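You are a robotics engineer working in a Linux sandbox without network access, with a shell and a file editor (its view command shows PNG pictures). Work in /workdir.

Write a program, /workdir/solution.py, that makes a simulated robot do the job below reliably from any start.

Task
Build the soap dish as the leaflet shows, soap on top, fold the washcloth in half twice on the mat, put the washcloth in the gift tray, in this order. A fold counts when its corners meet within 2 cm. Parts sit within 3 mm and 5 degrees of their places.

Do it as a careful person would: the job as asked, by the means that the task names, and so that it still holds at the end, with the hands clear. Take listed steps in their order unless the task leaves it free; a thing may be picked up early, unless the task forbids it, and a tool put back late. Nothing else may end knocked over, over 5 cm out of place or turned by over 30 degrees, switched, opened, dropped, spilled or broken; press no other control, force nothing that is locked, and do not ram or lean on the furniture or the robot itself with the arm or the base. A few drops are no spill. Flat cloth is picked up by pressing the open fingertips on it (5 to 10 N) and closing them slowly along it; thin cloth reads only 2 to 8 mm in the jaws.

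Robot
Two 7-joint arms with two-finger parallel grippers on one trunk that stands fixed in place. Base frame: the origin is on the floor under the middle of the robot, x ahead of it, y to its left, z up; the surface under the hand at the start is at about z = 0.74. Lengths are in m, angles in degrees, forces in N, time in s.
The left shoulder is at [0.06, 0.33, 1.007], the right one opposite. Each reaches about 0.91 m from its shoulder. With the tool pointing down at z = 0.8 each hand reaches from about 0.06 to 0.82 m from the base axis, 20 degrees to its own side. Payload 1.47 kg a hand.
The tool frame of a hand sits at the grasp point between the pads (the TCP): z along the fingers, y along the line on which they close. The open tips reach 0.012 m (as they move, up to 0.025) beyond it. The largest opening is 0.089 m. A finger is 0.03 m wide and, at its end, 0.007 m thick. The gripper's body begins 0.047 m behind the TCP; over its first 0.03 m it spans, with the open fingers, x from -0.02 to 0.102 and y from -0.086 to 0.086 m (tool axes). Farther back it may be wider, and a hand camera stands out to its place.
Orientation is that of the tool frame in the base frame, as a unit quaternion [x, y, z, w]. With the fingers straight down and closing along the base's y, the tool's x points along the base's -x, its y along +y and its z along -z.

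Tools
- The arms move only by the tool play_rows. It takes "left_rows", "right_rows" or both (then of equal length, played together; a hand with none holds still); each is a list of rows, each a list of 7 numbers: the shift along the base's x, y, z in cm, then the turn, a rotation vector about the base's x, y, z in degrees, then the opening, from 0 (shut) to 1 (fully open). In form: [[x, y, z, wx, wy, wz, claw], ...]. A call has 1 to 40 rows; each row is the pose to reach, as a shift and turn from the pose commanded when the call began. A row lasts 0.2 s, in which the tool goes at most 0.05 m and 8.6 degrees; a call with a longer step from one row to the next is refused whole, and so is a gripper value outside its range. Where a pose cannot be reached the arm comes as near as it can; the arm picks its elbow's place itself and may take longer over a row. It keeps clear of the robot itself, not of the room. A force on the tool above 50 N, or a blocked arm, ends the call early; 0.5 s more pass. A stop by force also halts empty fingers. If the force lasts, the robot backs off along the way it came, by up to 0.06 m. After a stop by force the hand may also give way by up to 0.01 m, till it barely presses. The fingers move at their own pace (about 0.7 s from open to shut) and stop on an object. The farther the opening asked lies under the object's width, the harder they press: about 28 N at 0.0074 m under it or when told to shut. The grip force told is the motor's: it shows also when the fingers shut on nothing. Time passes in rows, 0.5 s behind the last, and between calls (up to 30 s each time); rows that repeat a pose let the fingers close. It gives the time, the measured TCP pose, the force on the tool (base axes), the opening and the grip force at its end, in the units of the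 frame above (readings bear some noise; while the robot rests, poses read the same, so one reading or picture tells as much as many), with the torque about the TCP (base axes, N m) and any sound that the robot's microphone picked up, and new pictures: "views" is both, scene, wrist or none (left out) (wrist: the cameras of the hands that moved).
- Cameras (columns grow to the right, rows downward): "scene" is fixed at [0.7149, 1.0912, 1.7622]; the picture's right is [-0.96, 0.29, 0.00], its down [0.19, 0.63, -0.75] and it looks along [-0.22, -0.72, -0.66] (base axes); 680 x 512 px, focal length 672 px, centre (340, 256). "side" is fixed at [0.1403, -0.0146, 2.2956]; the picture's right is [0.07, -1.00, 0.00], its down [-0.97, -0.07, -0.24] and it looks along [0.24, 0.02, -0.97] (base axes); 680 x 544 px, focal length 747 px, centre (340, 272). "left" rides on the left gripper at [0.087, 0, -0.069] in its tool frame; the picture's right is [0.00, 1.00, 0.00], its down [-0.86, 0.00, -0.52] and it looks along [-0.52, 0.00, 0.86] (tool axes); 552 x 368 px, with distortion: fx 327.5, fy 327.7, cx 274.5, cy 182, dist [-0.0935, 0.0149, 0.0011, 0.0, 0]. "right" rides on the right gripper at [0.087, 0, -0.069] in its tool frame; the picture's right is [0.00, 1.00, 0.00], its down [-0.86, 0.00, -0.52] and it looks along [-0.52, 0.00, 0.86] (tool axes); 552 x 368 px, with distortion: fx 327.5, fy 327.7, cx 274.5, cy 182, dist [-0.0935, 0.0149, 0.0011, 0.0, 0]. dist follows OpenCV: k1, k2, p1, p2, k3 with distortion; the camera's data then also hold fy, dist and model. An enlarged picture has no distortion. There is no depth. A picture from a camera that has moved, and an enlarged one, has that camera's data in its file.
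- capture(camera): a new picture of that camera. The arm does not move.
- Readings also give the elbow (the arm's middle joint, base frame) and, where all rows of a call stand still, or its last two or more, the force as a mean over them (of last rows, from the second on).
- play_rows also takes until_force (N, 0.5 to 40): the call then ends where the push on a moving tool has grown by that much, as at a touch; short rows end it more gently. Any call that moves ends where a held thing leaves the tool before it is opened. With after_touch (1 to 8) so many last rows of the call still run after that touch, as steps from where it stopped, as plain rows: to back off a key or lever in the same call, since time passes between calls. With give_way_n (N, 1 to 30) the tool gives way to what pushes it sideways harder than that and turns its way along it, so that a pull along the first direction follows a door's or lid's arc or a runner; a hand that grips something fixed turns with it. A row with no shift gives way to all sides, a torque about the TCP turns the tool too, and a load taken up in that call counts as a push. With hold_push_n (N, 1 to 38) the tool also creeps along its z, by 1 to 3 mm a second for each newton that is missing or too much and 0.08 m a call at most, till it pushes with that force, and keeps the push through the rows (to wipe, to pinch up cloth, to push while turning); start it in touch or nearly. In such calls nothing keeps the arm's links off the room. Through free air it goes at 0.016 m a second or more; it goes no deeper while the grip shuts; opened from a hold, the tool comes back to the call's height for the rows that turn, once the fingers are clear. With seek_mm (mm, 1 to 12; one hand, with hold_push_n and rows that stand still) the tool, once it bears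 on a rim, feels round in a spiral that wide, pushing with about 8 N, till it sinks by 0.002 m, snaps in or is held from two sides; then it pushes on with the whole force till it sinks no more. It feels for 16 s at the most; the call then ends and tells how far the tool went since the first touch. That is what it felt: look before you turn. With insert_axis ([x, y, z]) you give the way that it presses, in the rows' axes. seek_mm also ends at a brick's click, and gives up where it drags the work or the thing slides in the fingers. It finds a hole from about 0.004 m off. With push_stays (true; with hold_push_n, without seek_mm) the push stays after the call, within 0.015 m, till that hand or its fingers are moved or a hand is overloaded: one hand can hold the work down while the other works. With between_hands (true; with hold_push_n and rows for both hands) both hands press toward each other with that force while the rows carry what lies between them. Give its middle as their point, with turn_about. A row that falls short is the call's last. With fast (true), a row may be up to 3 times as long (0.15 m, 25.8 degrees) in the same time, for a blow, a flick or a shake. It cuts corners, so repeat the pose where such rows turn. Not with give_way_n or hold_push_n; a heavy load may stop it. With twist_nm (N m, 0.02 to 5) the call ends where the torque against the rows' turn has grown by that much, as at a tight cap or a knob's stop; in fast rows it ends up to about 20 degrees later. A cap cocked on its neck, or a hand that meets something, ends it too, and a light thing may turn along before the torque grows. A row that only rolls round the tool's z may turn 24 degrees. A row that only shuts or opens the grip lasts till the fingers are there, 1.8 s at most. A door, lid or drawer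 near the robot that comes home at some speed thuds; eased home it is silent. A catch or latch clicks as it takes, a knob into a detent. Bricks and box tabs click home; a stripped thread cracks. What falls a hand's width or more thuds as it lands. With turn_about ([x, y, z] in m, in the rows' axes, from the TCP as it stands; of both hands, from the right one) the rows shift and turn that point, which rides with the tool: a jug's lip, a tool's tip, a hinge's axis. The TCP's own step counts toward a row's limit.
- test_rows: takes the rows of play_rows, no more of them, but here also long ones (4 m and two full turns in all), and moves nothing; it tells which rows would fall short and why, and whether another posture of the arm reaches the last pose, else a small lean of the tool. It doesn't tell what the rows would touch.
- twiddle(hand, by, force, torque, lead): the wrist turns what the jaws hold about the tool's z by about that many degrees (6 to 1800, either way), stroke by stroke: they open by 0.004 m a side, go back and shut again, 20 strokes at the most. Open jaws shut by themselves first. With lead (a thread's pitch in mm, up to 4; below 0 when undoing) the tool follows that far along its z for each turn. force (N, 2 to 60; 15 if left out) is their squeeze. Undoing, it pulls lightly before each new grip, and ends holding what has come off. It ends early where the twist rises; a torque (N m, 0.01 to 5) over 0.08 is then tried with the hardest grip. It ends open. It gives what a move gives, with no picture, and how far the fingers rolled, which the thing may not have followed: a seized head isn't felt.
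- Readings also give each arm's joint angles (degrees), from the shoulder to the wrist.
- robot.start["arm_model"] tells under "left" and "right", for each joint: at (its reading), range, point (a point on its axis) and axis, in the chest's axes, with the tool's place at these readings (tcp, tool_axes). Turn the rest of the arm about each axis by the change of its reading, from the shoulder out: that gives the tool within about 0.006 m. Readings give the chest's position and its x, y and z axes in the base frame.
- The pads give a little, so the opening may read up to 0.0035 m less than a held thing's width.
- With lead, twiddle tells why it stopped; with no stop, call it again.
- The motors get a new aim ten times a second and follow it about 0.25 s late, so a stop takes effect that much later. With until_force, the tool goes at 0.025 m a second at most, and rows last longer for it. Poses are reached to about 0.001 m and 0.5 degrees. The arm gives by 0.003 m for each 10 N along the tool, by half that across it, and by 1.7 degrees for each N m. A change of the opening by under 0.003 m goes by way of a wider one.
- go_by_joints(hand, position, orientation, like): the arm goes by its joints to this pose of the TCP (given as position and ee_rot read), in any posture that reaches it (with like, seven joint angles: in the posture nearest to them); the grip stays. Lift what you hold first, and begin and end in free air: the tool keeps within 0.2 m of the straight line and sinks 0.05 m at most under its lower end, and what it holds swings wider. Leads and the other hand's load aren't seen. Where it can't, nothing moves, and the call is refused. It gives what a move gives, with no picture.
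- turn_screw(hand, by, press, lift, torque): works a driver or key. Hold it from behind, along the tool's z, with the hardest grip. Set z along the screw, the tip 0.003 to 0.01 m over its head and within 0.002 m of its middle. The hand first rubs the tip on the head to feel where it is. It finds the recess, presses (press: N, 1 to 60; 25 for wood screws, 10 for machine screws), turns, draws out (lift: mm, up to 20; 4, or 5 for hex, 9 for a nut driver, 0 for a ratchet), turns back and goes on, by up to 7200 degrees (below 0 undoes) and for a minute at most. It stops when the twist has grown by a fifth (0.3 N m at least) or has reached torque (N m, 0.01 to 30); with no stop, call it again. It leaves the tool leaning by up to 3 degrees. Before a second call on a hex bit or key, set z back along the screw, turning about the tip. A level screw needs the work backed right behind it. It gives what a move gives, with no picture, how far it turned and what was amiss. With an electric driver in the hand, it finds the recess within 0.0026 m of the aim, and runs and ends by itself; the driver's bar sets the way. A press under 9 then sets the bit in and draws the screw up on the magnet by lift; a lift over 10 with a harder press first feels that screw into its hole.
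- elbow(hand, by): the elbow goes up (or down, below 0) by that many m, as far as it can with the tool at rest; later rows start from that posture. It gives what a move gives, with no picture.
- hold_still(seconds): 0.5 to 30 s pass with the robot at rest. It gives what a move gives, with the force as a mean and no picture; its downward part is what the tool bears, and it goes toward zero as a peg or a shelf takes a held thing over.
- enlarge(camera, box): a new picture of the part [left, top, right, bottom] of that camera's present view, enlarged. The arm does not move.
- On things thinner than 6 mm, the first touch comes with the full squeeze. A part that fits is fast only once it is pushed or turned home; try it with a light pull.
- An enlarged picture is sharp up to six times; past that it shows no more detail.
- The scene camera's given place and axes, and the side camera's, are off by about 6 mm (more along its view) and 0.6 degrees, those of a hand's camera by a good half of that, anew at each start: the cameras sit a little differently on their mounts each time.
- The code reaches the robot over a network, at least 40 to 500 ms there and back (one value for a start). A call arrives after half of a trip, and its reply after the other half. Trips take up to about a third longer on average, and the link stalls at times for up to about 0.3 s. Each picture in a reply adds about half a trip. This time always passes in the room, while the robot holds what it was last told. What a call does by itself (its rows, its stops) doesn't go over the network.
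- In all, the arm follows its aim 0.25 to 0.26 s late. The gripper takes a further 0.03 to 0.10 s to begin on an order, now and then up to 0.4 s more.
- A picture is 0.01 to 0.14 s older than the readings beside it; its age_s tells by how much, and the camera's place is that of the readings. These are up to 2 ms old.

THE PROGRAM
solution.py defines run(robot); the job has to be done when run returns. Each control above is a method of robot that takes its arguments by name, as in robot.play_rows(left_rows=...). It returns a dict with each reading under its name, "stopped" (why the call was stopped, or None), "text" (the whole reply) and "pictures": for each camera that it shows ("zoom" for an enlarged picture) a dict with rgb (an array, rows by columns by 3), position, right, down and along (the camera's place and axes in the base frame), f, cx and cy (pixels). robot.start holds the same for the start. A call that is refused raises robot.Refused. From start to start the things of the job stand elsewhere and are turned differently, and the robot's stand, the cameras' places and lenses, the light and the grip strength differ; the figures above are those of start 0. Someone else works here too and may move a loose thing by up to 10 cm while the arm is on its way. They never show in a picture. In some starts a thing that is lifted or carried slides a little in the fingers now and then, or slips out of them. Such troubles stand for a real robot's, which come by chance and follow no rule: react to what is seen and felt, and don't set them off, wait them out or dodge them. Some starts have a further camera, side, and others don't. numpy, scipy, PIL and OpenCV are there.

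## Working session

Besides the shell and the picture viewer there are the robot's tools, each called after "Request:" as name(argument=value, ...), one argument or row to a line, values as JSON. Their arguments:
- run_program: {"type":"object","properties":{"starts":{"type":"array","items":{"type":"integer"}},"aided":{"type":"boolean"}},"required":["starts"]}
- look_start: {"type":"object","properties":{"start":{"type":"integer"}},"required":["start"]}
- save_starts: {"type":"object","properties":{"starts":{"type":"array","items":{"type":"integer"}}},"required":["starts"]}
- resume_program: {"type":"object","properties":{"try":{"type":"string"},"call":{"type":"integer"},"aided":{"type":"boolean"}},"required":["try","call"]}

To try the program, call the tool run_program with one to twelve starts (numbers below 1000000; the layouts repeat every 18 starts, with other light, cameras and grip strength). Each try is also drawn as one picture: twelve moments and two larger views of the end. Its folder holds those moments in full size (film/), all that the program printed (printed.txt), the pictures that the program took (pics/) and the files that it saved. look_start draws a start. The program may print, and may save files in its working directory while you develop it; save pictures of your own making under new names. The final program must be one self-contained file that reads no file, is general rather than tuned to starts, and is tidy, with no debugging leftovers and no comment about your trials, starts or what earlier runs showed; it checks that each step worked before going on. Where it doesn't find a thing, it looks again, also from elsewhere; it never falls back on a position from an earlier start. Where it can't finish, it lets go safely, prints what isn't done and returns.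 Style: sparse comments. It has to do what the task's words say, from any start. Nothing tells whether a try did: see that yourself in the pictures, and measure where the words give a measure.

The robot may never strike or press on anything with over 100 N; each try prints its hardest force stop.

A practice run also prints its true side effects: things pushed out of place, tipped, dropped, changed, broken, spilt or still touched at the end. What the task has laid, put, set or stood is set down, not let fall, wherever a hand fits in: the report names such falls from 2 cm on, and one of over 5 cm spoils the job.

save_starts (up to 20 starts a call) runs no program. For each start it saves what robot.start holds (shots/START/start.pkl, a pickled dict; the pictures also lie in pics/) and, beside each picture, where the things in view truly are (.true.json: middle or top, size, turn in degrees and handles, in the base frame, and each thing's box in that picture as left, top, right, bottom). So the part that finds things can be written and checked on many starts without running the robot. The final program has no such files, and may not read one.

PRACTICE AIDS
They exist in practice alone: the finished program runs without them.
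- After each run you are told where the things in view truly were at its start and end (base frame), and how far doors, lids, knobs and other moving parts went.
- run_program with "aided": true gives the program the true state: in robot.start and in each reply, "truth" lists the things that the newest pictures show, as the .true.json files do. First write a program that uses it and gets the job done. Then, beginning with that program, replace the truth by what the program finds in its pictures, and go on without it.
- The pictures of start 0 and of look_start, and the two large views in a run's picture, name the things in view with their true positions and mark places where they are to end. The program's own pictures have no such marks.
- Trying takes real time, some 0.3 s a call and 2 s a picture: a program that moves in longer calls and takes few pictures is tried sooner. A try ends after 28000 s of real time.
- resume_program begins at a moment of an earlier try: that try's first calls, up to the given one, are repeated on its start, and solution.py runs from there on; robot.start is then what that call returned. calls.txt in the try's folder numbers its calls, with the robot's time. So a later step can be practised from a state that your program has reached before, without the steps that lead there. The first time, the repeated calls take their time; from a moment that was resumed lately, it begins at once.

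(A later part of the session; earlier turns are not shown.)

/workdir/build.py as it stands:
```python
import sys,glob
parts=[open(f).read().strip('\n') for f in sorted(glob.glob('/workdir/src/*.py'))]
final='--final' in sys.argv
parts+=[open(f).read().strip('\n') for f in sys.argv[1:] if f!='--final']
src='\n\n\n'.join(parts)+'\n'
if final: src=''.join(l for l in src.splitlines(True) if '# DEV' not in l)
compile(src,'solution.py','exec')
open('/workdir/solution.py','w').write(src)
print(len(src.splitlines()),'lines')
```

```bash
cd /workdir && cat src/60_cloth.py
```

```text
# ---------------------------------------------------------------- folding the washcloth

MAX_CLOTH_STEPS = 30
PUSH_DENT = 0.018
# For no, one and two folds: the outline's height, the camera's, and the bounds of the sides along and across the first fold's way.
SHAPES = ((0.745, 0.5, (0.276, 0.315), (0.276, 0.315)),
          (0.749, 0.42, (0.136, 0.162), (0.28, 0.318)),
          (0.756, 0.32, (0.122, 0.17), (0.128, 0.178)))


class ClothFolder(ClothSpreader):
    def __init__(self, robot):
        super().__init__(robot)
        self.folds = 0
        self.fold_yaw = 0
        self.fold_side = 1

    def corners_of(self, outline):
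        """Near left, near right, far right and far left, as seen toward the first fold, if the cloth has its due shape."""
        box = outline.box()
        turn = wrap(box.yaw - self.fold_yaw, 90)
        size = box.size if abs(wrap(box.yaw - self.fold_yaw - turn, 180)) < 45 else box.size[::-1]
        box = replace(box, yaw=self.fold_yaw + turn)
        corners = [outline.nearest(box.point(*xy), 0.04) for xy in np.roll(rectangle(size), -1, 0)]
        if not all(corners):
            return None
        sides = [dist(corners[i - 1].p, corners[i].p) for i in range(4)]
        note("sides", self.folds, np.round(sides, 3), outline.area / np.prod(size))  # DEV
        if not all(low < side < high for side, (low, high) in zip(sides, SHAPES[self.folds][2:] * 2)) or outline.area < 0.8 * np.prod(size):
            return None
        self.fold_yaw = box.yaw
        return corners

    def flip(self, corner, goal, side):
        """How to take the two layers near that corner, carry them over to the goal and leave them there."""
        way, length = unit((goal - corner)[:2]), dist(goal, corner)
        start = corner[:2] - side * (0.04, 0.033, 0.046)[self.misses % 3] * perp(way)
        yaw, end = bearing(way) + 90 * side, length - 0.019

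        def pose(u, height, width=0.0):
            return tip_pose(start + way * u, 0.754 + height, yaw, way * np.interp(u, [0.03, 0.08, 0.2], [0, 10, -35]), width)

        arc = [pose(u, min(0.8 * math.sqrt(u * (length - u)), 0.9 * (end - u) + 0.012)) for u in np.linspace(0.03, end, 14)]
        away = [pose(end + u, up, width) for u, up, width in ((0.01, 0.014, 0.012), (0.02, 0.015, 0.016), (0.045, 0.024, 0.016), (0.05, 0.07, 0.016))]
        return self.scoop_at(start, -way, yaw, 0.023, 0.007, draw=0.01), arc, away

    def flipping_hand(self, corner, goal, side):
        scoop, arc, away = self.flip(corner, goal, side)
        poses = scoop.extremes + arc[1::2] + away[2:]
        return min((hand for hand in HANDS if self.able(hand, poses)), key=lambda hand: max(stretch(hand, p) for p in poses), default=None)

    def clamp_at(self, corner, yaw, side):
        """The right hand's grip on all four layers beside that corner, askew where the arm would fold up too far."""
        edge = corner[:2] - side * (0.022, 0.018, 0.027)[self.misses % 3] * perp(heading(yaw))
        for skew in range(0, 31, 5):
            out = heading(yaw + 180 - skew)
            along, across = self.mat.local(self.mat.p[:2] - out)
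            clamp = Clamp(edge, out, (TABLE_EDGE - self.mat.local(edge)[0] - 0.015 * abs(across)) / along)
            if clamp.stretch > 0.2 or across < -0.5:
                break
        return clamp

    def push_plan(self, back, corner, side):
        """The hand and the poses to push the folded cloth from the back until its open corner juts out over the table."""
        for wanted in (5, -5) if side > 0 else (-20, -30):
            length = 0.0
            for _ in range(5):
                turn = np.clip(self.mat.yaw + wanted - back.yaw, -250 * length, 250 * length)
                track = [Spot(back.p - at(t * length * heading(back.yaw + t * turn / 2), 0), back.yaw + t * turn) for t in np.linspace(0, 1, 5)]
                clamp = self.clamp_at(track[-1].point(*back.local(corner)), track[-1].yaw, side)
                length = max(length + 0.9 * (0.023 - clamp.room), 0)
            if clamp.stretch > 0.19:
                break
        swept = np.array([spot.point(*xy) for spot in track for xy in rectangle((CLOTH / 2, CLOTH / 2), (-CLOTH / 4, 0))])
        if clamp.stretch < 0.18 or self.tray.outside(swept, TRAY).min() < 0.005:
            return None
        stations = [(back.point(0.026), back.yaw)] + [(spot.point(-PUSH_DENT), spot.yaw + side * min(i * 2.5, 5)) for i, spot in enumerate(track)]
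        for turn, hand in itertools.product((180, 0), sorted(HANDS, key=lambda hand: dist(back.p, SHOULDER[hand]))):
            poses = [Pose(at(xy, MAT_Z + tip_length(0.08)), yaw + turn, width=0.08) for xy, yaw in stations]
            if self.able(hand, poses) and min(stretch(hand, pose) for pose in poses) > 0.2:
                return hand, poses, track[-1].point(-CLOTH / 4)
        return None

    def folding_place(self):
        """Where the once folded cloth is to lie, its x pointing to the fold, and to which side it is then folded."""
        cells = np.array(list(itertools.product(np.linspace(-1, 1, 7) * CLOTH / 4, np.linspace(-1, 1, 14) * CLOTH / 2, [0])))
        ways = []
        for yaw, x, y in itertools.product(range(-40, 21, 10), np.arange(-0.13, 0.09, 0.01), np.arange(-0.02, 0.35, 0.01)):
            place = Spot(self.mat.point(x, y), yaw)
            points = place.p + cells @ place.frame[1].T
            swept = np.r_[points, points - at(0.05 * heading(yaw), 0)]
            if self.tray.outside(swept, TRAY).min() > 0.015 and on_table(self.mat, points, 0.01).all():
                off = ramp(self.mat.outside(points, MAT), -0.025, 0.012)
                ways += [(off.mean() + 2 * off[side * cells[:, 1] > 0].mean() + abs(yaw) / 300 + 0.2 * math.hypot(x + 0.06, y)
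                          - 0.01 * side, place, side) for side in (1, -1)]
        for cost, place, side in sorted(ways, key=lambda way: way[0]):
            hands = self.abreast(place, CLOTH / 4, 0.75, CLOTH / 2 - 0.02)
            start, goal = (place.point(0.006 - CLOTH / 4, end * (CLOTH / 2 + 0.004)) for end in (-side, side))
            if (all(pose and not any(pose.lean) for pose in hands.values()) and self.flipping_hand(start, goal, side)
                    and self.push_plan(Spot(place.point(CLOTH / 4, side * CLOTH / 4), place.yaw), goal, side)):
                note("place", place, side, cost)  # DEV
                return place, side
        raise Failed("there is no room to fold the washcloth")

    def first_fold(self, square):
        """Lifts the cloth by the middles of its side edges and lays the two hanging halves down together."""
        place, self.fold_side = self.folding_place()
        ends = {"left": (square[0], square[3]), "right": (square[1], square[2])}

        def poses():
            found = {}
            for hand, (near, far) in ends.items():
                along = unit(far.p - near.p)[:2]
                middle = (near.p + far.p)[:2] / 2 - SIDE[hand] * 0.02 * perp(along) - 0.002 * along
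                found[hand] = self.pinch_pose(hand, middle, bearing(along) - 90 * SIDE[hand])
            if not all(found.values()):
                raise OutOfPlace("the washcloth's edges are out of reach")
            return found

        reply = self.travel({hand: pose.raised(0.16) for hand, pose in poses().items()}, views="wrist")
        for hand in HANDS:
            view = self.view(hand, reply)
            ends[hand] = [self.corner_near(view, corner) for corner in ends[hand]]
        self.pinch(poses())
        self.folds, self.fold_yaw, self.cloth_at = 1, place.yaw, place.p
        half, end = dist(*(self.pose(hand).p for hand in HANDS)) / 2, CLOTH / 4 - 0.005
        self.draw_both({hand: self.aim[hand].level(0.916) for hand in HANDS}, *[self.abreast(place, end - 0.2, 0.891, half)] * 3, step=0.02)
        self.draw_both(*(self.abreast(place, end - back, z, half) for back, z in ((0.12, 0.849), (0.01, 0.755), (0, 0.75))), step=0.015)
        self.grip({hand: 0.03 for hand in HANDS})
        self.move_all({hand: [self.aim[hand].raised(0.06)] for hand in HANDS})

    def second_fold(self, corners):
        """Turns one end over onto the other; a short drag on the layer below takes up the inner layer's slack."""
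        side = self.fold_side
        goal, corner = corners[:2][::side]
        middle = np.mean([c.p for c in corners], 0)[:2] + unit(goal.p - corner.p)[:2] * CLOTH / 4
        hand = self.flipping_hand(corner.p, goal.p, side)
        if not hand or self.mat.outside(middle, MAT) > max(self.mat.outside(self.folding_place()[0].point(0, side * CLOTH / 4), MAT), -0.08) + 0.03:
            raise OutOfPlace("the washcloth lies badly for the second fold")
        corner = self.corner_near(self.look_from(hand, self.flip(corner.p, goal.p, side)[0].lookout), corner)
        scoop, arc, away = self.flip(corner.p, goal.p, side)
        self.take_edges({hand: scoop}, 0.012)
        if not 0.0035 < self.opening(hand) < 0.0072:
            raise Failed("the fingers did not take both layers flat")
        self.folds, self.cloth_at = 2, middle
        self.draw({hand: arc[:9]}, step=0.025)
        self.draw({hand: arc[9:]}, step=0.02)
        dev_probe(self, hand, "arc")  # DEV
        self.lower(hand, self.aim[hand].raised(-0.02), 3, 0.003)
        dev_probe(self, hand, "down")  # DEV
        pressed = self.aim[hand]
        self.move(hand, pressed, pressed, pressed.shifted(at(-0.01 * scoop.out, 0)), step=0.002, hold_push_n=4, insert_axis=[0, 0, -1])
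        dev_probe(self, hand, "dragged")  # DEV
        self.move(hand, *away, step=0.012)

    def push_to_edge(self, corners):
        """Gives a finger room to get under all four layers."""
        side = self.fold_side
        behind, beside = corners[:1:-1][::side]
        plan = self.push_plan(Spot(0.54 * behind.p + 0.46 * beside.p, self.fold_yaw), corners[side < 0].p, side)
        if not plan:
            raise OutOfPlace("the folded washcloth cannot be got to the table's edge")
        hand, poses, self.cloth_at = plan
        self.travel({hand: poses[0].raised(0.05)})
        self.move(hand, poses[0].raised(0.025), step=0.02)
        self.lower(hand, poses[0].raised(-0.008), 4, 0.003)
        rise = self.aim[hand].p[2] - poses[0].p[2] + 0.001
        note("push", hand, poses[0], poses[-1], rise)  # DEV
        if rise > 0.007:
            raise Failed("something lies behind the washcloth")
        end = poses[-1].raised(rise)
        self.move(hand, *[pose.raised(rise) for pose in poses], end, step=0.008)
        dev_probe(self, hand, "pushed")  # DEV
        back = unit(poses[-2].p - poses[-1].p + 0.001 * at(heading(self.fold_yaw), 0))
        self.move(hand, end.shifted(0.02 * back + 0.002 * UP), end.shifted(0.035 * back + 0.06 * UP), step=0.02)

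    def laying(self, clamp):
        """The way into the big compartment, along one of its diagonals; gives the poses and where the held edge then faces."""
        ways = []
        for out in (heading(self.tray.yaw + 90 * k) for k in range(4)):
            aside, yaw = -self.fold_side * perp(out), clamp.yaw + bearing(-out) - self.fold_yaw
            end, along = self.tray.point(BIG_BAY)[:2] + 0.038 * out + 0.056 * aside, unit(out + 0.85 * aside)
            path = [within_reach("right", tip_pose(end + along * u, z, yaw, -out * lean))
                    for u, z, lean in ((-0.2, 0.99, 10), (-0.19, 0.935, 10), (-0.14, 0.875, 10), (-0.02, 0.778, 0), (0, 0.762, 0))]
            if all(pose and self.feasible("right", pose) and stretch("right", pose) > 0.22 for pose in path):
                turn = abs(wrist_turn("right", path[0]) - wrist_turn("right", clamp.approach[0]))
                ways.append((turn / 30 + sum(np.linalg.norm(pose.lean) for pose in path) / 5, path, out))
        if not ways:
            raise Failed("the gift tray is out of reach")
        return min(ways, key=lambda way: way[0])[1:]

    def lay_in_tray(self, corners):
        hand, corner = "right", corners[self.fold_side < 0]
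        clamp = self.clamp_at(corner.p, self.fold_yaw, self.fold_side)
        note("clamp", clamp and (clamp.edge, bearing(clamp.out), clamp.room), self.fold_yaw)  # DEV
        if clamp.room < 0.015:
            return self.push_to_edge(corners)
        if clamp.stretch < 0.16:
            raise OutOfPlace("the folded washcloth lies too near the shoulder")
        self.locate_tray()
        self.corner_near(self.look_from(hand, Pose(at(clamp.edge + 0.02 * heading(clamp.yaw), 0.89), clamp.yaw, width=0.085)), corner)
        path, out = self.laying(clamp)
        above, beside, below, under = clamp.approach
        self.travel({hand: above})
        self.move(hand, beside, below, below, step=0.015)
        self.settle(hand, below, 0.001, 2)
        self.lower(hand, under, 6, 0.005)
        dev_probe(self, hand, "under")  # DEV
        self.move(hand, *clamp.bite, step=0.006)
        dev_probe(self, hand, "shut")  # DEV
        if not 0.0084 < self.opening(hand) < 0.0135:
            self.move(hand, *clamp.bite[-3::-1], under, below, beside, step=0.012)
            raise Failed("the fingers did not take all four layers flat")
        hold, inward = clamp.edge - 0.025 * clamp.out, unit(self.cloth_at[:2] - corner.p[:2])
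        self.draw({hand: [tip_pose(hold + inward * u, z, clamp.yaw, -lean * clamp.out)
                          for u, z, lean in ((0.005, 0.785, 45), (0.04, 0.86, 25), (0.07, 0.95, 10), (0.07, 0.99, 10))]}, step=0.025)
        self.fold_yaw, self.cloth_at = bearing(-out), self.tray.point(BIG_BAY)
        self.draw({hand: path[:1] * 3}, step=0.03)
        self.draw({hand: path[1:]}, step=0.015)
        dev_probe(self, hand, "laid")  # DEV
        away = heading(path[-1].yaw - 90)
        self.move(hand, *[path[-1].shifted(at(away * u, up), width=width) for u, up, width
                          in ((0.006, 0, 0.02), (0.014, 0.004, 0.03), (0.03, 0.018, 0.03), (0.04, 0.07, 0.03))], step=0.012)

    def cloth_step(self):
        """Does the next thing that the cloth needs; tells whether it is finished."""
        outline = self.look_at_cloth(*SHAPES[self.folds][:2])
        corners = self.corners_of(outline)
        dev_state(self, corners)  # DEV
        in_tray = corners and all(Spot(self.tray.point(BIG_BAY), self.tray.yaw).outside(c.p, (0.2, 0.2)) < 0.006 for c in corners)
        try:
            if not corners:
                raise OutOfPlace("the washcloth does not have its due shape")
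            if self.folds == 0:
                self.first_fold(corners)
            elif self.folds == 1:
                self.second_fold(corners)
            elif not in_tray:
                self.lay_in_tray(corners)
            else:
                return True
        except OutOfPlace as why:
            note("REOPEN", self.folds, why)  # DEV
            self.folds = self.fold_yaw = 0
            self.open_further(outline)
        return False

    def fold_cloth(self):
        for _ in range(MAX_CLOTH_STEPS):
            try:
                if self.cloth_step():
                    return
                self.misses = 0
            except Failed as trouble:
                note("TROUBLE", trouble)  # DEV
                self.misses += 1
                self.free_hands()
        raise Failed("the washcloth does not come out right")
```

```bash
cd /workdir && cat src/55_cloth_grips.py exp/r4.py exp/dev.py; cat w/queue.txt
```

```text
# ---------------------------------------------------------------- taking hold of the washcloth

CLOTH = 0.298
PINCH_WIDTH = 0.04
HANG_Z = 1.06


def tip_pose(xy, z, yaw, lean=(0, 0), width=None):
    """The pose that puts the shut fingertips there."""
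    pose = Pose(at(xy, z), yaw, tuple(lean), width)
    return pose.shifted(-0.025 * pose.axes[:, 2])


def astride(inner, out, span, slope, yaw, pitch):
    """The pose with one fingertip at inner and the other span farther out, slope degrees higher."""
    y = at(out * math.cos(math.radians(slope)), math.sin(math.radians(slope)))
    x = at(-heading(yaw), 0)
    z = np.cross(x, y) * -np.sign(np.cross(x, y)[2])
    rot = Rotation.from_matrix(np.array([x, np.cross(z, x), z]).T) * Rotation.from_euler("y", -pitch, degrees=True)
    tips = inner + y * span / 2 + UP * 0.011 * abs(math.sin(math.radians(pitch)))
    return replace(Pose.of(tips - rot.apply(UP) * tip_length(span), rot), width=span)


@dataclass
class Scoop:
    """One finger holds the cloth down at some depth from its edge; the other comes along the ground and turns the edge up.

    Rise is the cloth's pressed thickness. With draw, the inner finger first takes the top layer back by so much.
    """
    edge: np.ndarray
    out: np.ndarray
    yaw: float
    depth: float
    rise: float
    push: float = 0.005
    last_slope: float = 15
    draw: float = 0.0
    pitch: float = 0.0

    def _pose(self, span, slope, undrawn=0.0):
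        return astride(self.edge + at(self.out * (undrawn - self.depth), self.rise), self.out, span, slope, self.yaw, self.pitch)

    def _grounded(self, span):
        return -math.degrees(math.asin(self.rise / (span + 0.007)))

    @property
    def skim(self):
        wide = self.depth + 0.01
        drawing = [self._pose(wide, -3, undrawn) for undrawn in np.linspace(self.draw, 0, 6 if self.draw else 0)]
        return drawing + [self._pose(span, self._grounded(span)) for span in np.linspace(wide, self.depth - self.push, 6)]

    @property
    def roll(self):
        span = self.depth - self.push
        return [self._pose(span * max(1 - t, 0), np.interp(t, [0, 0.77], [self._grounded(span), self.last_slope]))
                for t in np.arange(1, 9) / 7]

    @property
    def extremes(self):
        return [self.skim[0], self.skim[-1], self.roll[-1]]

    @property
    def lookout(self):
        return tip_pose(self.edge[:2] + 0.02 * heading(self.yaw), 0.85, self.yaw, heading(self.yaw) * self.pitch, 0.06)


@dataclass
class Clamp:
    """One finger goes under an edge that juts out over the table by room; the other comes down on top."""
    edge: np.ndarray
    out: np.ndarray
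    room: float

    @property
    def yaw(self):
        return bearing(self.out) + 90

    def _pose(self, under, z, span=0.085):
        lower = at(self.edge - self.out * under, TABLE_Z + z)
        return astride(lower - unit(at(self.out, -1)) * span, self.out, span, -45, self.yaw, 0)

    @property
    def approach(self):
        droop = max(self.room - 0.028, 0)
        return [self._pose(-0.03, 0.06), self._pose(-0.03, -0.005), self._pose(-0.012, -0.025 - droop), self._pose(0.012, -0.021 - droop)]

    @property
    def stretch(self):
        return stretch("right", self._pose(-0.012, -0.025))

    @property
    def bite(self):
        return [self._pose(0.014, -0.005, 0.08)] + [self._pose(0.02, 0.008, span) for span in (*np.linspace(0.06, 0, 8), 0)]


class ClothHandler(DishBuilder):
    def __init__(self, robot):
        super().__init__(robot)
        self.cloth_at = None

    def look_at_cloth(self, z, height):
        places = [self.mat.point(0, y) for y in (0.3, 0, -0.3, 0.5)]
        target = places.pop(0) if self.cloth_at is None else self.cloth_at
        outline = None
        for _ in range(7):
            hand = "left" if target[1] > -0.15 else "right"
            outline = Outline.find(self.look(hand, target, height), target, 0.4, z, self.mat)
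            if outline and outline.whole:
                break
            if outline:
                target, height = outline.centre, min(height + 0.05, 0.56)
            elif places:
                target, height = places.pop(0), 0.5
        if not outline:
            raise Failed("the washcloth is nowhere to be seen")
        self.cloth_at = outline.centre
        note("cloth", round(outline.area / CLOTH ** 2, 3), outline.box(), outline.box().size, outline.corners, cloth_truth())  # DEV
        return outline

    def corner_near(self, view, corner):
        outline = Outline.find(view, corner.p, 0.09, corner.p[2], self.mat)
        found = outline and outline.nearest(corner.p, 0.025)
        note("corner", corner, found)  # DEV
        if not found:
            raise Failed("the washcloth is not where it was")
        return found

    def has_cloth(self, hand):
        return self.width[hand] < 0.001 < self.opening(hand)

    def draw(self, paths, **options):
        """Moves hands that hold the cloth."""
        reply = self.move_all(paths, **options)
        if not all(map(self.has_cloth, paths)):
            raise Failed("the washcloth slipped out of the fingers")
        if not all(self.arrived(hand, path[-1], 0.025) for hand, path in paths.items()):
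            note("draw", reply["stopped"], [(self.pose(h), p[-1], self.last[h + "_joint angles"]) for h, p in paths.items()])  # DEV
            raise Failed("an arm was held up with the washcloth")
        return reply

    def clears_tray(self, pose):
        wide = 0.06 + 0.3 * pose.width
        body = [(x, y, -0.047) for x, y in itertools.product((-0.02, 0.02), np.linspace(-wide, wide, 7))] + [(0.06, 0, -0.047), (0.1, 0, -0.047)]
        tips = [(x, y * (pose.width / 2 + 0.008), 0.022) for x, y in itertools.product((-0.015, 0.015), (-1, 1))]
        points = pose.p + np.array(body + tips) @ pose.axes.T
        top = np.where(self.dish.outside(points, SOAP) < 0.02, 0.803, np.where(self.tray.outside(points, TRAY) < 0.008, 0.777, 0))
        return (points[:, 2] > top).all()

    def able(self, hand, poses):
        return all(self.feasible(hand, pose) and self.clears_tray(pose) for pose in poses)

    def scoop_at(self, edge, out, yaw, depth, rise, **more):
        """Where the mat's edge would trip the outer finger, that one floats."""
        step = self.mat.outside(edge[:2], MAT) < -0.002 < self.mat.outside(edge[:2] + 0.018 * out, MAT)
        return Scoop(at(edge, self.floor_under(edge[:2])), out, yaw, depth, rise - 0.0015 * step, **more)

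    def take_edges(self, scoops, above=0.02):
        tops = {hand: scoop.skim[0].raised(above) for hand, scoop in scoops.items()}
        self.move_all({hand: [top.raised(0.025), top, top] for hand, top in tops.items()}, step=0.025)
        for hand, top in tops.items():
            self.settle(hand, top, 0.0007, 2)
            self.lower(hand, self.aim[hand].raised(-above - 0.01), 5)
            note("edge touch", (self.aim[hand].p - scoops[hand].skim[0].p) * 1000, self.force(hand))  # DEV
        for parts in ({hand: s.skim for hand, s in scoops.items()}, {hand: s.skim[-1:] + s.roll for hand, s in scoops.items()}):
            self.move_all({hand: [pose.raised(self.aim[hand].p[2] - part[0].p[2]) for pose in part[1:]] for hand, part in parts.items()},
                          turn=8, hold_push_n=6.5)
            note("scoop", [(self.opening(h), self.force(h)) for h in scoops])  # DEV
        if any(self.opening(hand) > 0.012 for hand in scoops):
            self.grip({hand: 0 for hand in scoops})
        if not all(map(self.has_cloth, scoops)):
            raise Failed("the fingers missed the washcloth's edge")

    def pinch_pose(self, hand, point, yaw):
        for turn, pitch in sorted(itertools.product((0, -15, 15, -30, 30), PITCHES), key=lambda q: abs(q[0]) + abs(q[1])):
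            pose = grip_pose(Spot(at(point, self.floor_under(point[:2]) + 0.003), 0), yaw + turn, pitch, 0, PINCH_WIDTH)
            if self.feasible(hand, pose) and self.feasible(hand, pose.level(CRUISE)):
                return pose
        return None

    def pinch(self, poses):
        """Presses both fingertips on the cloth and shuts them along it, which takes the top layer alone."""
        self.move_all({hand: [pose.raised(0.05), pose.raised(0.025)] for hand, pose in poses.items()}, step=0.03)
        for hand, pose in poses.items():
            self.lower(hand, pose.raised(-0.012), 5)
        self.move_all({hand: [replace(self.aim[hand], width=w) for w in np.linspace(PINCH_WIDTH, 0, 6)[1:]] for hand in poses}, hold_push_n=7)
        note("pinched", [(self.pose(h), self.opening(h)) for h in poses])  # DEV
        if not all(map(self.has_cloth, poses)):
            raise Failed("the fingers did not pinch up the washcloth")

    def corner_grip(self, hand, corner, side, pinched):
        """How to take that corner with the camera to that side: a pinch, which leaves the layers below, or a scoop."""
        if pinched:
            return self.pinch_pose(hand, corner.point(-0.032), corner.yaw + 90 * side)
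        for turn, pitch in sorted(itertools.product((0, -20, 20), PITCHES), key=lambda q: abs(q[0]) + abs(q[1])):
            scoop = self.scoop_at(corner.p, heading(corner.yaw + turn), corner.yaw + turn + 90 * side, 0.023, 0.004, last_slope=8, pitch=pitch)
            if self.able(hand, scoop.extremes + [scoop.lookout]) and self.mat.local(corner.p)[0] > TABLE_EDGE + 0.03:
                return scoop
        return None

    def take_corners(self, corners, sides, pinched):
        grips = {hand: self.corner_grip(hand, corner, sides[hand], pinched) for hand, corner in corners.items()}
        reply = self.travel({hand: grip.raised(0.1) if pinched else grip.lookout for hand, grip in grips.items()}, views="wrist")
        for hand, corner in corners.items():
            grips[hand] = self.corner_grip(hand, self.corner_near(self.view(hand, reply), corner), sides[hand], pinched) or grips[hand]
        if pinched:
            self.pinch(grips)
        else:
            self.take_edges(grips)

    def leave_corners(self, outs):
        """Lets the corners down and opens the fingers outward over them."""
        for hand in outs:
            self.lower(hand, self.aim[hand].raised(-0.02), 4)
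        stages = [(w / 2, 0.001 - w / 25, w) for w in (0.015, 0.03, 0.045)] + [(0.024, 0.06, 0.045)]
        self.move_all({hand: [within_reach(hand, self.aim[hand].shifted(at(out * u, up), width=w)) for u, up, w in stages]
                       for hand, out in outs.items()}, step=0.02)

    def abreast(self, place, along, z, half, turn=90):
        """Both hands' poses with the fingertips half to each side of the place's x axis, the cameras outside."""
        poses = {}
        for hand in HANDS:
            xy = place.point(along, SIDE[hand] * half)
            yaw = azimuth(hand, xy) + np.clip(place.yaw + 180 + SIDE[hand] * turn - azimuth(hand, xy), 24, 336)
            poses[hand] = within_reach(hand, tip_pose(xy, z, yaw))
        return poses

    def draw_both(self, *stations, **options):
        return self.draw({hand: [station[hand] for station in stations] for hand in HANDS}, **options)
V={}
@dataclass
class Clamp:
    edge: np.ndarray
    out: np.ndarray
    room: float
    @property
    def yaw(self): return bearing(self.out) + 90
    def _pose(self, back, z, span=0.085):
        L=V.get('lean',45); lower = at(self.edge + self.out * (back-self.room), TABLE_Z + z)
        return astride(lower - at(self.out*math.cos(math.radians(L)), -math.sin(math.radians(L))) * span, self.out, span, -L, self.yaw, 0)
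    @property
    def approach(self): return [self._pose(self.room+0.03, 0.06), self._pose(self.room+0.03, -0.005), self._pose(self.room+0.008, -0.03), self._pose(0.002, -0.028)]
    @property
    def stretch(self): return stretch('right', self.approach[2])
    @property
    def bite(self):
        b=min(self.room-V.get('deep',.028),-0.004)
        return [self._pose(0.002, -0.003, 0.08), self._pose(-0.002, 0.006, 0.07)] + [self._pose(b, V.get('top',0.008), span) for span in (*np.linspace(0.06, 0, 8), 0)]
def clamp_at(self, corner, yaw, side):
    edge = corner[:2] - side * V.get('inset',0.005) * perp(heading(yaw))
    out = heading(yaw + 180 - side*V.get('skew',45)); along, across = self.mat.local(self.mat.p[:2] - out)
    return Clamp(edge, out, (TABLE_EDGE - self.mat.local(edge)[0] - 0.015 * abs(across)) / along)
ClothFolder.clamp_at=clamp_at
import inspect,textwrap
def patch(name,*pairs):
    s=open('solution.py').read() if os.path.exists('solution.py') else open('/workdir/solution.py').read()
    i=s.index('    def '+name+'('); k=s.index('\n    def ',i+10); s=textwrap.dedent(s[i:k])
    for a,b in pairs:
        assert a in s,(name,a); s=s.replace(a,b)
    g={}; exec(s,globals(),g); setattr(ClothFolder,name,g[name])
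import os
patch('push_plan',('(5, -5) if side','(V["turn"],) if side'),('0.023 - clamp.room','V["room"] - clamp.room'),('250 * length','400 * length'))
patch('lay_in_tray',('clamp.room < 0.015','clamp.room < V["room"]-0.013'),('0.0084 <','0.007 <'))
patch('laying',('-out * lean','-heading(yaw-90) * max(lean,V.get("lay",0))'),('0.038 * out + 0.056 * aside','0.046 * out + 0.05 * aside'),('0.85 * aside','aside'))
def run(robot):
    j=ClothFolder(robot); JOB[0]=j; V.update(variant()); load_state(j,'/workdir/runs/'+V['st']+'.pkl'); note('DISH DONE')
    for t in robot.start.get('truth',[]): TRUTH[t['name']]=t
    j.order=np.argsort(layers()[:,2])
    def stop(o): raise Failed('reopen')
    j.open_further=stop; globals().update(MAX_CLOTH_STEPS=3)
    guarded(lambda: (j.fold_cloth(),note('ALL DONE')))
import time, pickle
T0=time.time(); _log=open('log.txt','a'); JOB=[None]; TRUTH={}
def _f(x):
    if isinstance(x,Spot): return f"<{x.p[0]*1000:.1f},{x.p[1]*1000:.1f},{x.p[2]*1000:.1f} y{x.yaw:.1f} s{x.score:.2f}>"
    if isinstance(x,Pose): return f"P<{x.p[0]*1000:.1f},{x.p[1]*1000:.1f},{x.p[2]*1000:.1f} y{x.yaw:.1f} l{x.lean[0]:.1f},{x.lean[1]:.1f}>"
    if isinstance(x,(list,tuple)): return '['+' '.join(map(_f,x))+']'
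    if isinstance(x,dict): return '{'+' '.join(f'{k}:{_f(v)}' for k,v in x.items())+'}'
    if isinstance(x,np.ndarray): return _f(x.tolist())
    if isinstance(x,(float,np.floating)): return f'{x:.4g}'
    return str(x)
NC=[0]
def note(*a):
    j=JOB[0]
    _log.write(f"#{NC[0]} t{j.last['time_s'] if j else 0:.0f} "+' '.join(map(_f,a))+'\n'); _log.flush()
_call=Arms.call
def _dcall(self,name,**k):
    JOB[0]=self; r=_call(self,name,**k); NC[0]+=1
    if r.get('pictures'):
        pickle.dump({k:v for k,v in r.items() if k!='pictures'}|{'mount':dict(getattr(self,'mount',{})),'cast':dict(getattr(self,'cast',{}))},open(f'r{NC[0]:03d}.pkl','wb'))
        for t in r.get('truth',[]): TRUTH[t['name']]=t
    if r.get('stopped') and 'as much as was asked' not in r['stopped']: note('STOP',r['stopped'])
    if r.get('sound') or 'thud' in r['text'] or 'heard' in r['text']: note('SOUND',[l for l in r['text'].split('\n') if 'thud' in l or 'heard' in l or 'sound' in l])
    return r
Arms.call=_dcall
def save_state(j,name='state.pkl'):
    pickle.dump({k:(vars(v) if isinstance(v,Spot) else v) for k,v in vars(j).items() if k in('mount','cast','mat','tray','dish')},open(name,'wb'))
def load_state(j,name):
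    for k,v in pickle.load(open(name,'rb')).items(): setattr(j,k,Spot(**v) if k in('mat','tray','dish') else v)

def layers():
    return np.array(TRUTH['washcloth']['own_corners'])
def cloth_truth():
    t=TRUTH.get('washcloth')
    if not t: return ''
    c=np.array(t['own_corners']); d=lambda i,j: int(round(1000*dist(c[i],c[j])))
    return f"\n   TRUE {np.round(c*1000).astype(int).tolist()} open {t['lies_open']} top {t['top_z']} d01 {d(0,1)} d23 {d(2,3)} d02 {d(0,2)} d13 {d(1,3)} d03 {d(0,3)} d12 {d(1,2)}"
KEYS=('mount','cast','mat','tray','dish','folds','fold_yaw','fold_side','cloth_at','filled','covered','order')
def keep(j,name):
    pickle.dump({k:(vars(v) if isinstance(v,Spot) else v) for k,v in vars(j).items() if k in KEYS},open(name,'wb'))
def dev_state(j,corners):
    keep(j,f'state{NC[0]}.pkl')
    s=''
    if 'washcloth' in TRUTH:
        c=layers(); o=np.argsort(c[:,2]); e=heading(j.fold_yaw); f=perp(e)*j.fold_side
        if j.folds==1:
            oo=np.argsort(c[:,:2]@f); j.order=[*sorted(oo[2:],key=lambda i:c[i,2]),*sorted(oo[:2],key=lambda i:-c[i,2])]
            o=np.argsort(c[:,:2]@f); P=[sorted(p,key=lambda i:c[i,2]) for p in (o[:2],o[2:])]
            s='top-bottom '+' '.join(f"({(c[b,:2]-c[a,:2])@e*1000:.0f},{(c[b,:2]-c[a,:2])@f*1000:.0f})" for a,b in P)
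        if j.folds==2:
            o=np.array(getattr(j,'order',o)); q=c[o,:2]-c[o[0],:2]
            s=f"order {o.tolist()} along {np.round(q@f*1000).astype(int).tolist()} across {np.round(q@e*1000).astype(int).tolist()} z {np.round(c[o,2]*1000-740).astype(int).tolist()} xy {max(dist(a,b) for a in c for b in c)*1000:.0f} xyz {max(np.linalg.norm(a-b) for a in c for b in c)*1000:.0f}"
    note('STATE',j.folds,bool(corners),s)
def guarded(f):
    try: f()
    except Failed as e: note('FAILED',e)
    except Exception:
        import traceback; note('CRASH',traceback.format_exc())
def variant():
    import fcntl; lk=open("/workdir/w/queue.lock","w"); fcntl.flock(lk,fcntl.LOCK_EX)
    L=open('/workdir/w/queue.txt').read().strip().split('\n'); open('/workdir/w/queue.txt','w').write('\n'.join(L[1:]))
    note('==',L[0]); return eval(L[0])
def stack(j):
    c=layers(); e=heading(j.fold_yaw); f=perp(e)*j.fold_side
    o=getattr(j,'order',None)
    if o is None: o=np.argsort(c[:,2])
    q=c[o,:2]-c[o[0],:2]
    return f"along {np.round(q@f*1000).astype(int).tolist()} across {np.round(q@e*1000).astype(int).tolist()} z {np.round(c[o,2]*1000-740).astype(int).tolist()} xy {max(dist(a,b) for a in c for b in c)*1000:.0f}"
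def dev_probe(j,h,label):
    if not j.robot.start.get('truth'): return note('PROBE',label,j.pose(h),j.force(h),j.opening(h))
    p,f,w=j.pose(h),j.force(h),j.opening(h); TRUTH.pop('washcloth',None); j.call('capture',camera=h)
    note('PROBE',label,p,f,w,stack(j) if 'washcloth' in TRUTH else '')
```

```bash
cd /workdir && cat > w/queue.txt <<'E'
dict(st='051_start8/state189',turn=5,room=.016)
dict(st='051_start8/state189',turn=5,room=.016)
E
python3 build.py exp/dev.py exp/r4.py && python3 w/undef.py; cat w/q.sh; cat src/58_unfold.py
```

```text
2169 lines
undefined {}
self attrs set()
unused ['build_dish', 'save_state'] ['T0']
#!/bin/bash
for r in "$@"; do grep -E "==|STATE|PROBE|clamp|TROUBLE|STOP|CRASH|ALL DONE|STROKE|moved|FAIL|REOPEN|Error" /workdir/runs/${r}*/log.txt | sed 's/order \[[^]]*\] //' | cut -c1-${W:-170}; done
# ---------------------------------------------------------------- opening the washcloth out

class ClothSpreader(ClothHandler):
    def __init__(self, robot):
        super().__init__(robot)
        self.tried = []
        self.misses = 0

    def lane(self):
        """The y at which the open cloth lies nearest to the mat's middle, clear of the tray."""
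        grid = np.array(list(itertools.product(np.linspace(-0.22, 0.14, 10), np.linspace(-0.15, 0.15, 7))))
        return next(y for y in np.arange(max(self.mat.p[1], -0.14), 1, 0.01)
                    if self.tray.outside(grid + [self.mat.p[0], y], TRAY).min() > 0.03)

    def promise(self, corner):
        return corner.score - 0.3 * sum(dist(corner.p, p) < 0.02 for p in self.tried)

    def trail(self, hand, goal, way, lead_in):
        """Draws the held cloth along that way to the goal, by these points and heights, and leaves it there."""
        start = self.aim[hand]
        yaw = min((azimuth(hand, goal) + np.clip((bearing(way) + side - azimuth(hand, goal)) % 360, 30, 330) for side in (90, -90)),
                  key=lambda yaw: abs(wrap(yaw - start.yaw)))
        points = lead_in + [(goal - 0.02 * way, 0.78), (goal, 0.758)]
        yaws = [start.yaw] + [yaw] * (len(points) - 1)
        self.draw({hand: [start.raised(0.04)] + [within_reach(hand, tip_pose(*point, yaw), most=70) for point, yaw in zip(points, yaws)]}, step=0.03)
        out = perp(heading(yaw))
        self.leave_corners({hand: out * np.sign(out @ way)})
        self.cloth_at = goal - 0.15 * way

    def dangle(self, hand):
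        """Lets the held cloth hang free and trails it along the table."""
        way, now = np.array([0.0, -SIDE[hand]]), self.aim[hand]
        goal = np.array([min(self.mat.p[0] - 0.08, 0.6), self.lane() - 0.06 if hand == "left" else min(self.lane() + 0.22, 0.25)])
        self.trail(hand, goal, way, [(now.p, max(now.p[2], 1.0)), (goal - 0.36 * way, 1.16), (goal - 0.33 * way, 1.1)])

    def drag_corner(self, outline, layered, pinched):
        """Draws a corner out of the heap, to where both hands reach the cloth."""
        goal = np.array([self.mat.p[0] - 0.08, self.lane() - 0.06])
        ways = [(self.promise(corner) - dist(corner.p, SHOULDER[hand]) + (corner.p[:2] - outline.centre) @ unit(goal - outline.centre)
                 - abs((corner.yaw + 90 * side - azimuth(hand, corner.p)) % 360 - 180) / 2000, hand, corner, side)
                for corner in outline.corners for hand in HANDS for side in (1, -1)]
        for _, hand, corner, side in sorted(ways, key=lambda way: -way[0]):
            if 40 < (corner.yaw + 90 * side - azimuth(hand, corner.p)) % 360 < 320 and self.corner_grip(hand, corner, side, pinched):
                break
        else:
            raise Failed("the washcloth is out of reach")
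        self.tried.append(corner.p)
        self.take_corners({hand: corner}, {hand: side}, pinched)
        if layered or hand == "right" or outline.centre[1] - goal[1] < 0.2:
            self.dangle(hand)
        else:
            middle = np.maximum(corner.point(0.04)[:2], [self.mat.p[0] - 0.15, -1])
            self.trail(hand, goal, unit(goal - middle), [(middle, 0.82)])

    def best_pair(self, outline, pinched):
        """Two corners that seem to share an edge, one for each hand, and the side on which each camera rides."""
        pairs = []
        for left, right in itertools.permutations(outline.corners, 2):
            line = left.p[:2] - right.p[:2]
            side = int(np.sign(perp(line) @ (left.p[:2] - outline.centre)))
            edge = len(outline.between(*(left, right)[::side])) * 0.001
            merit = (self.promise(left) + self.promise(right) - 6 * (edge - np.linalg.norm(line)) - 4 * abs(edge - CLOTH)
                     + 0.2 * side + 0.5 * (unit(line)[1] - 1))
            if merit > 1.3 and 0.19 < np.linalg.norm(line) < CLOTH + 0.025 and line[1] > 0.05:
                pairs.append((merit, {"left": left, "right": right}, {hand: SIDE[hand] * side for hand in HANDS}))
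        for merit, corners, sides in sorted(pairs, key=lambda pair: -pair[0]):
            if all(self.corner_grip(hand, corners[hand], sides[hand], pinched) for hand in HANDS):
                note("pair", merit, corners, sides)  # DEV
                return corners, sides
        return None

    def spread_out(self, corners, sides, pinched):
        """Hangs the cloth from two corners, pulls that edge straight and draws the cloth over the table's near edge."""
        self.tried += [corner.p for corner in corners.values()]
        self.take_corners(corners, sides, pinched)
        edge = Spot(np.array([self.mat.p[0] - 0.22, self.lane(), TABLE_Z]), 0)
        half = dist(*(self.pose(hand).p for hand in HANDS)) / 2 - 0.01
        self.draw_both({hand: self.aim[hand].raised(0.08) for hand in HANDS}, self.abreast(edge, 0.05, HANG_Z, half),
                       *[self.abreast(edge, -0.05, HANG_Z, half)] * 2, step=0.035)
        for _ in range(3):
            wide = self.abreast(edge, -0.05, HANG_Z, CLOTH / 2)
            reply = self.move_all({hand: [wide[hand]] for hand in HANDS}, step=0.002, until_force=2.5)
            half = dist(*(self.pose(hand).p for hand in HANDS)) / 2
            note("taut", half, [self.force(h) for h in HANDS], [self.opening(h) for h in HANDS])  # DEV
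            if not reply["stopped"] or self.force("right")[1] - self.force("left")[1] > 2:
                break
        if not all(map(self.has_cloth, HANDS)):
            raise Failed("the washcloth slipped out of the fingers")
        half, end = half - 0.002, CLOTH + 0.035
        self.draw_both(self.abreast(edge, -0.05, 0.86, half), self.abreast(edge, 0.05, 0.81, half),
                       self.abreast(edge, end - 0.04, 0.785, half, 120), self.abreast(edge, end, 0.758, half, 135), step=0.025)
        self.leave_corners({hand: heading(self.aim[hand].yaw + 90 * SIDE[hand]) for hand in HANDS})
        self.cloth_at, self.tried = edge.point(end - CLOTH / 2), []

    def open_further(self, outline):
        filled = outline.area / np.prod(outline.box().size)
        layered = outline.area < 0.6 * CLOTH ** 2 and filled > 0.85 or self.tray.outside(outline.centre, TRAY) < 0
        for pinched in (True,) if layered or self.misses % 2 else (False, True):
            pair = self.best_pair(outline, pinched)
            if pair:
                return self.spread_out(*pair, pinched)
        return self.drag_corner(outline, layered, layered or self.misses % 2 == 1)

    def free_hands(self):
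        """Lays down what hangs from a hand and takes both hands up, open."""
        holding = [hand for hand in HANDS if self.has_cloth(hand) and self.aim[hand].p[2] > 0.83][:1]
        for hand in HANDS:
            if hand not in holding:
                self.move(hand, *[self.aim[hand].raised(0.003, width=max(self.width[hand], 0.03))] * 2)
                self.move(hand, self.aim[hand].level(max(self.aim[hand].p[2], CRUISE)), step=0.02)
        for hand in holding:
            self.travel_all({other(hand): self.parking(other(hand))})
            self.dangle(hand)
```

Request:
resume_program(
  try="051_start8",
  call=189,
  aided=true,
)

```text
start 8: the program ran to its end; ended at 454 s after 26 calls; force stops 0; side effects: none; picture: runs/067_start8/film.png
truly, at the start (base frame, m): slat middle [0.38, 0.064, 0.75], turned 48.0 degrees; slat middle [0.432, 0.218, 0.748], turned -141.0 degrees; slat middle [0.419, -0.098, 0.75], turned 96.0 degrees; slat middle [0.402, 0.439, 0.748], turned 94.0 degrees; slat middle [0.592, 0.0, 0.75], turned -85.0 degrees; slat middle [0.395, 0.137, 0.75], turned 78.0 degrees; orange soap middle [0.542, -0.467, 0.757], turned 25.0 degrees; washcloth middle [0.58, 0.342, 0.76], its own corners [[0.583, 0.341, 0.743], [0.632, 0.234, 0.743], [0.465, 0.377, 0.743], [0.625, 0.48, 0.744]], 34% lying open; mat top [0.512, -0.04, 0.742], turned 90.0 degrees; gift tray inside top [0.542, -0.467, 0.744], turned -147.0 degrees; soap dish middle [0.452, -0.328, 0.752], turned 33.0 degrees; gift tray middle [0.507, -0.413, 0.752], turned 33.0 degrees
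truly, at the end (base frame, m): slat middle [0.437, -0.338, 0.761], turned 34.0 degrees; slat middle [0.481, -0.309, 0.761], turned -146.0 degrees; slat middle [0.394, -0.366, 0.761], turned 34.0 degrees; slat middle [0.502, -0.294, 0.761], turned 34.0 degrees; slat middle [0.416, -0.352, 0.761], turned -146.0 degrees; slat middle [0.459, -0.323, 0.761], turned 34.0 degrees; orange soap middle [0.449, -0.33, 0.783], turned 34.0 degrees; washcloth middle [0.545, -0.457, 0.757], its own corners [[0.577, -0.351, 0.747], [0.573, -0.355, 0.755], [0.555, -0.357, 0.761], [0.566, -0.38, 0.747]], 27% lying open; mat top [0.512, -0.04, 0.742], turned 90.0 degrees; gift tray inside top [0.542, -0.466, 0.744], turned -147.0 degrees; gift tray middle [0.507, -0.413, 0.752], turned 33.0 degrees; soap dish middle [0.448, -0.331, 0.752], turned 34.0 degrees
```

```bash
cd /workdir && w/q.sh 067; ls runs/067_start8/pics
```

```text
#0 t393 == dict(st='051_start8/state189',turn=5,room=.016)
#2 t396 STATE 2 True along [0, 10, 9, -2] across [0, -2, 3, 5] z [5, 12, 19, 29] xy 13 xyz 25
#2 t396 clamp [[0.3863 0.1109] 132 -0.1598] -2.982
#8 t409 PROBE pushed P<401.2,37.5,758.4 y-169.8 l-0.3,-0.1> [2.1 -0.2 2] 0.0797 along [0, 9, 9, -4] across [0, -8, -4, -6] z [-5, 3, 14, 23] xy 13
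#10 t413 STATE 2 True along [0, 10, 9, -3] across [0, -7, -4, -6] z [-5, 3, 14, 23] xy 13 xyz 29
#10 t413 clamp [[0.2776 0.08684] 141.3 0.005256] 6.302
#18 t430 PROBE under P<295.7,71.4,751.4 y-128.6 l35.2,-27.8> [-0.5 0.6 0.7] 0.0845 along [0, 10, 9, -3] across [0, -7, -4, -6] z [-5, 3, 14, 23] xy 13
#20 t435 PROBE shut P<288.4,80.4,768.3 y-129.0 l35.6,-28.2> [0.6 -2.2 6.8] 0.0092 along [0, 20, 22, 11] across [0, -18, -15, -20] z [10, 38, 41, 40] xy 27
#24 t449 PROBE laid P<560.5,-401.9,788.7 y167.9 l0.2,-0.4> [-1.5 -3.3 4.6] 0.0084 along [0, 1, -1, -11] across [0, 2, 7, -3] z [25, 66, 64, 62] xy 14
#26 t454 STATE 2 True along [0, 26, 20, 5] across [0, -17, -16, -25] z [7, 7, 15, 21] xy 31 xyz 31
#26 t454 ALL DONE
230_left.json
230_left.png
232_left.json
232_left.png
238_left.json
238_left.png
240_left.json
240_left.png
244_right.json
244_right.png
245_right.json
245_right.png
249_right.json
249_right.png
252_right.json
252_right.png
256_right.json
256_right.png
258_right.json
258_right.png
```

```bash
cd /workdir && cat w/mont.py | head -20; python3 w/mont.py w/a.png 3 552 runs/067_start8/pics/{240_left,244_right,249_right,252_right,256_right,258_right}.png
```

```text
import cv2,numpy as np,sys
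def mont(files,cols,out,w=None,labels=None):
    ims=[cv2.imread(f) if isinstance(f,str) else f for f in files]
    if w: ims=[cv2.resize(i,(w,int(i.shape[0]*w/i.shape[1])),interpolation=cv2.INTER_AREA) for i in ims]
    H=max(i.shape[0] for i in ims);W=max(i.shape[1] for i in ims)
    R=(len(ims)+cols-1)//cols
    M=np.zeros((R*H,cols*W,3),np.uint8)
    for k,i in enumerate(ims):
        r,c=divmod(k,cols); M[r*H:r*H+i.shape[0],c*W:c*W+i.shape[1]]=i
        if labels: cv2.putText(M,str(labels[k]),(c*W+5,r*H+18),0,0.55,(0,255,255),2)
    cv2.imwrite(out,M)
if __name__=='__main__':
    import os
    mont(sys.argv[4:],int(sys.argv[2]),sys.argv[1],int(sys.argv[3]) or None,[os.path.basename(f)[:-4] for f in sys.argv[4:]])
```

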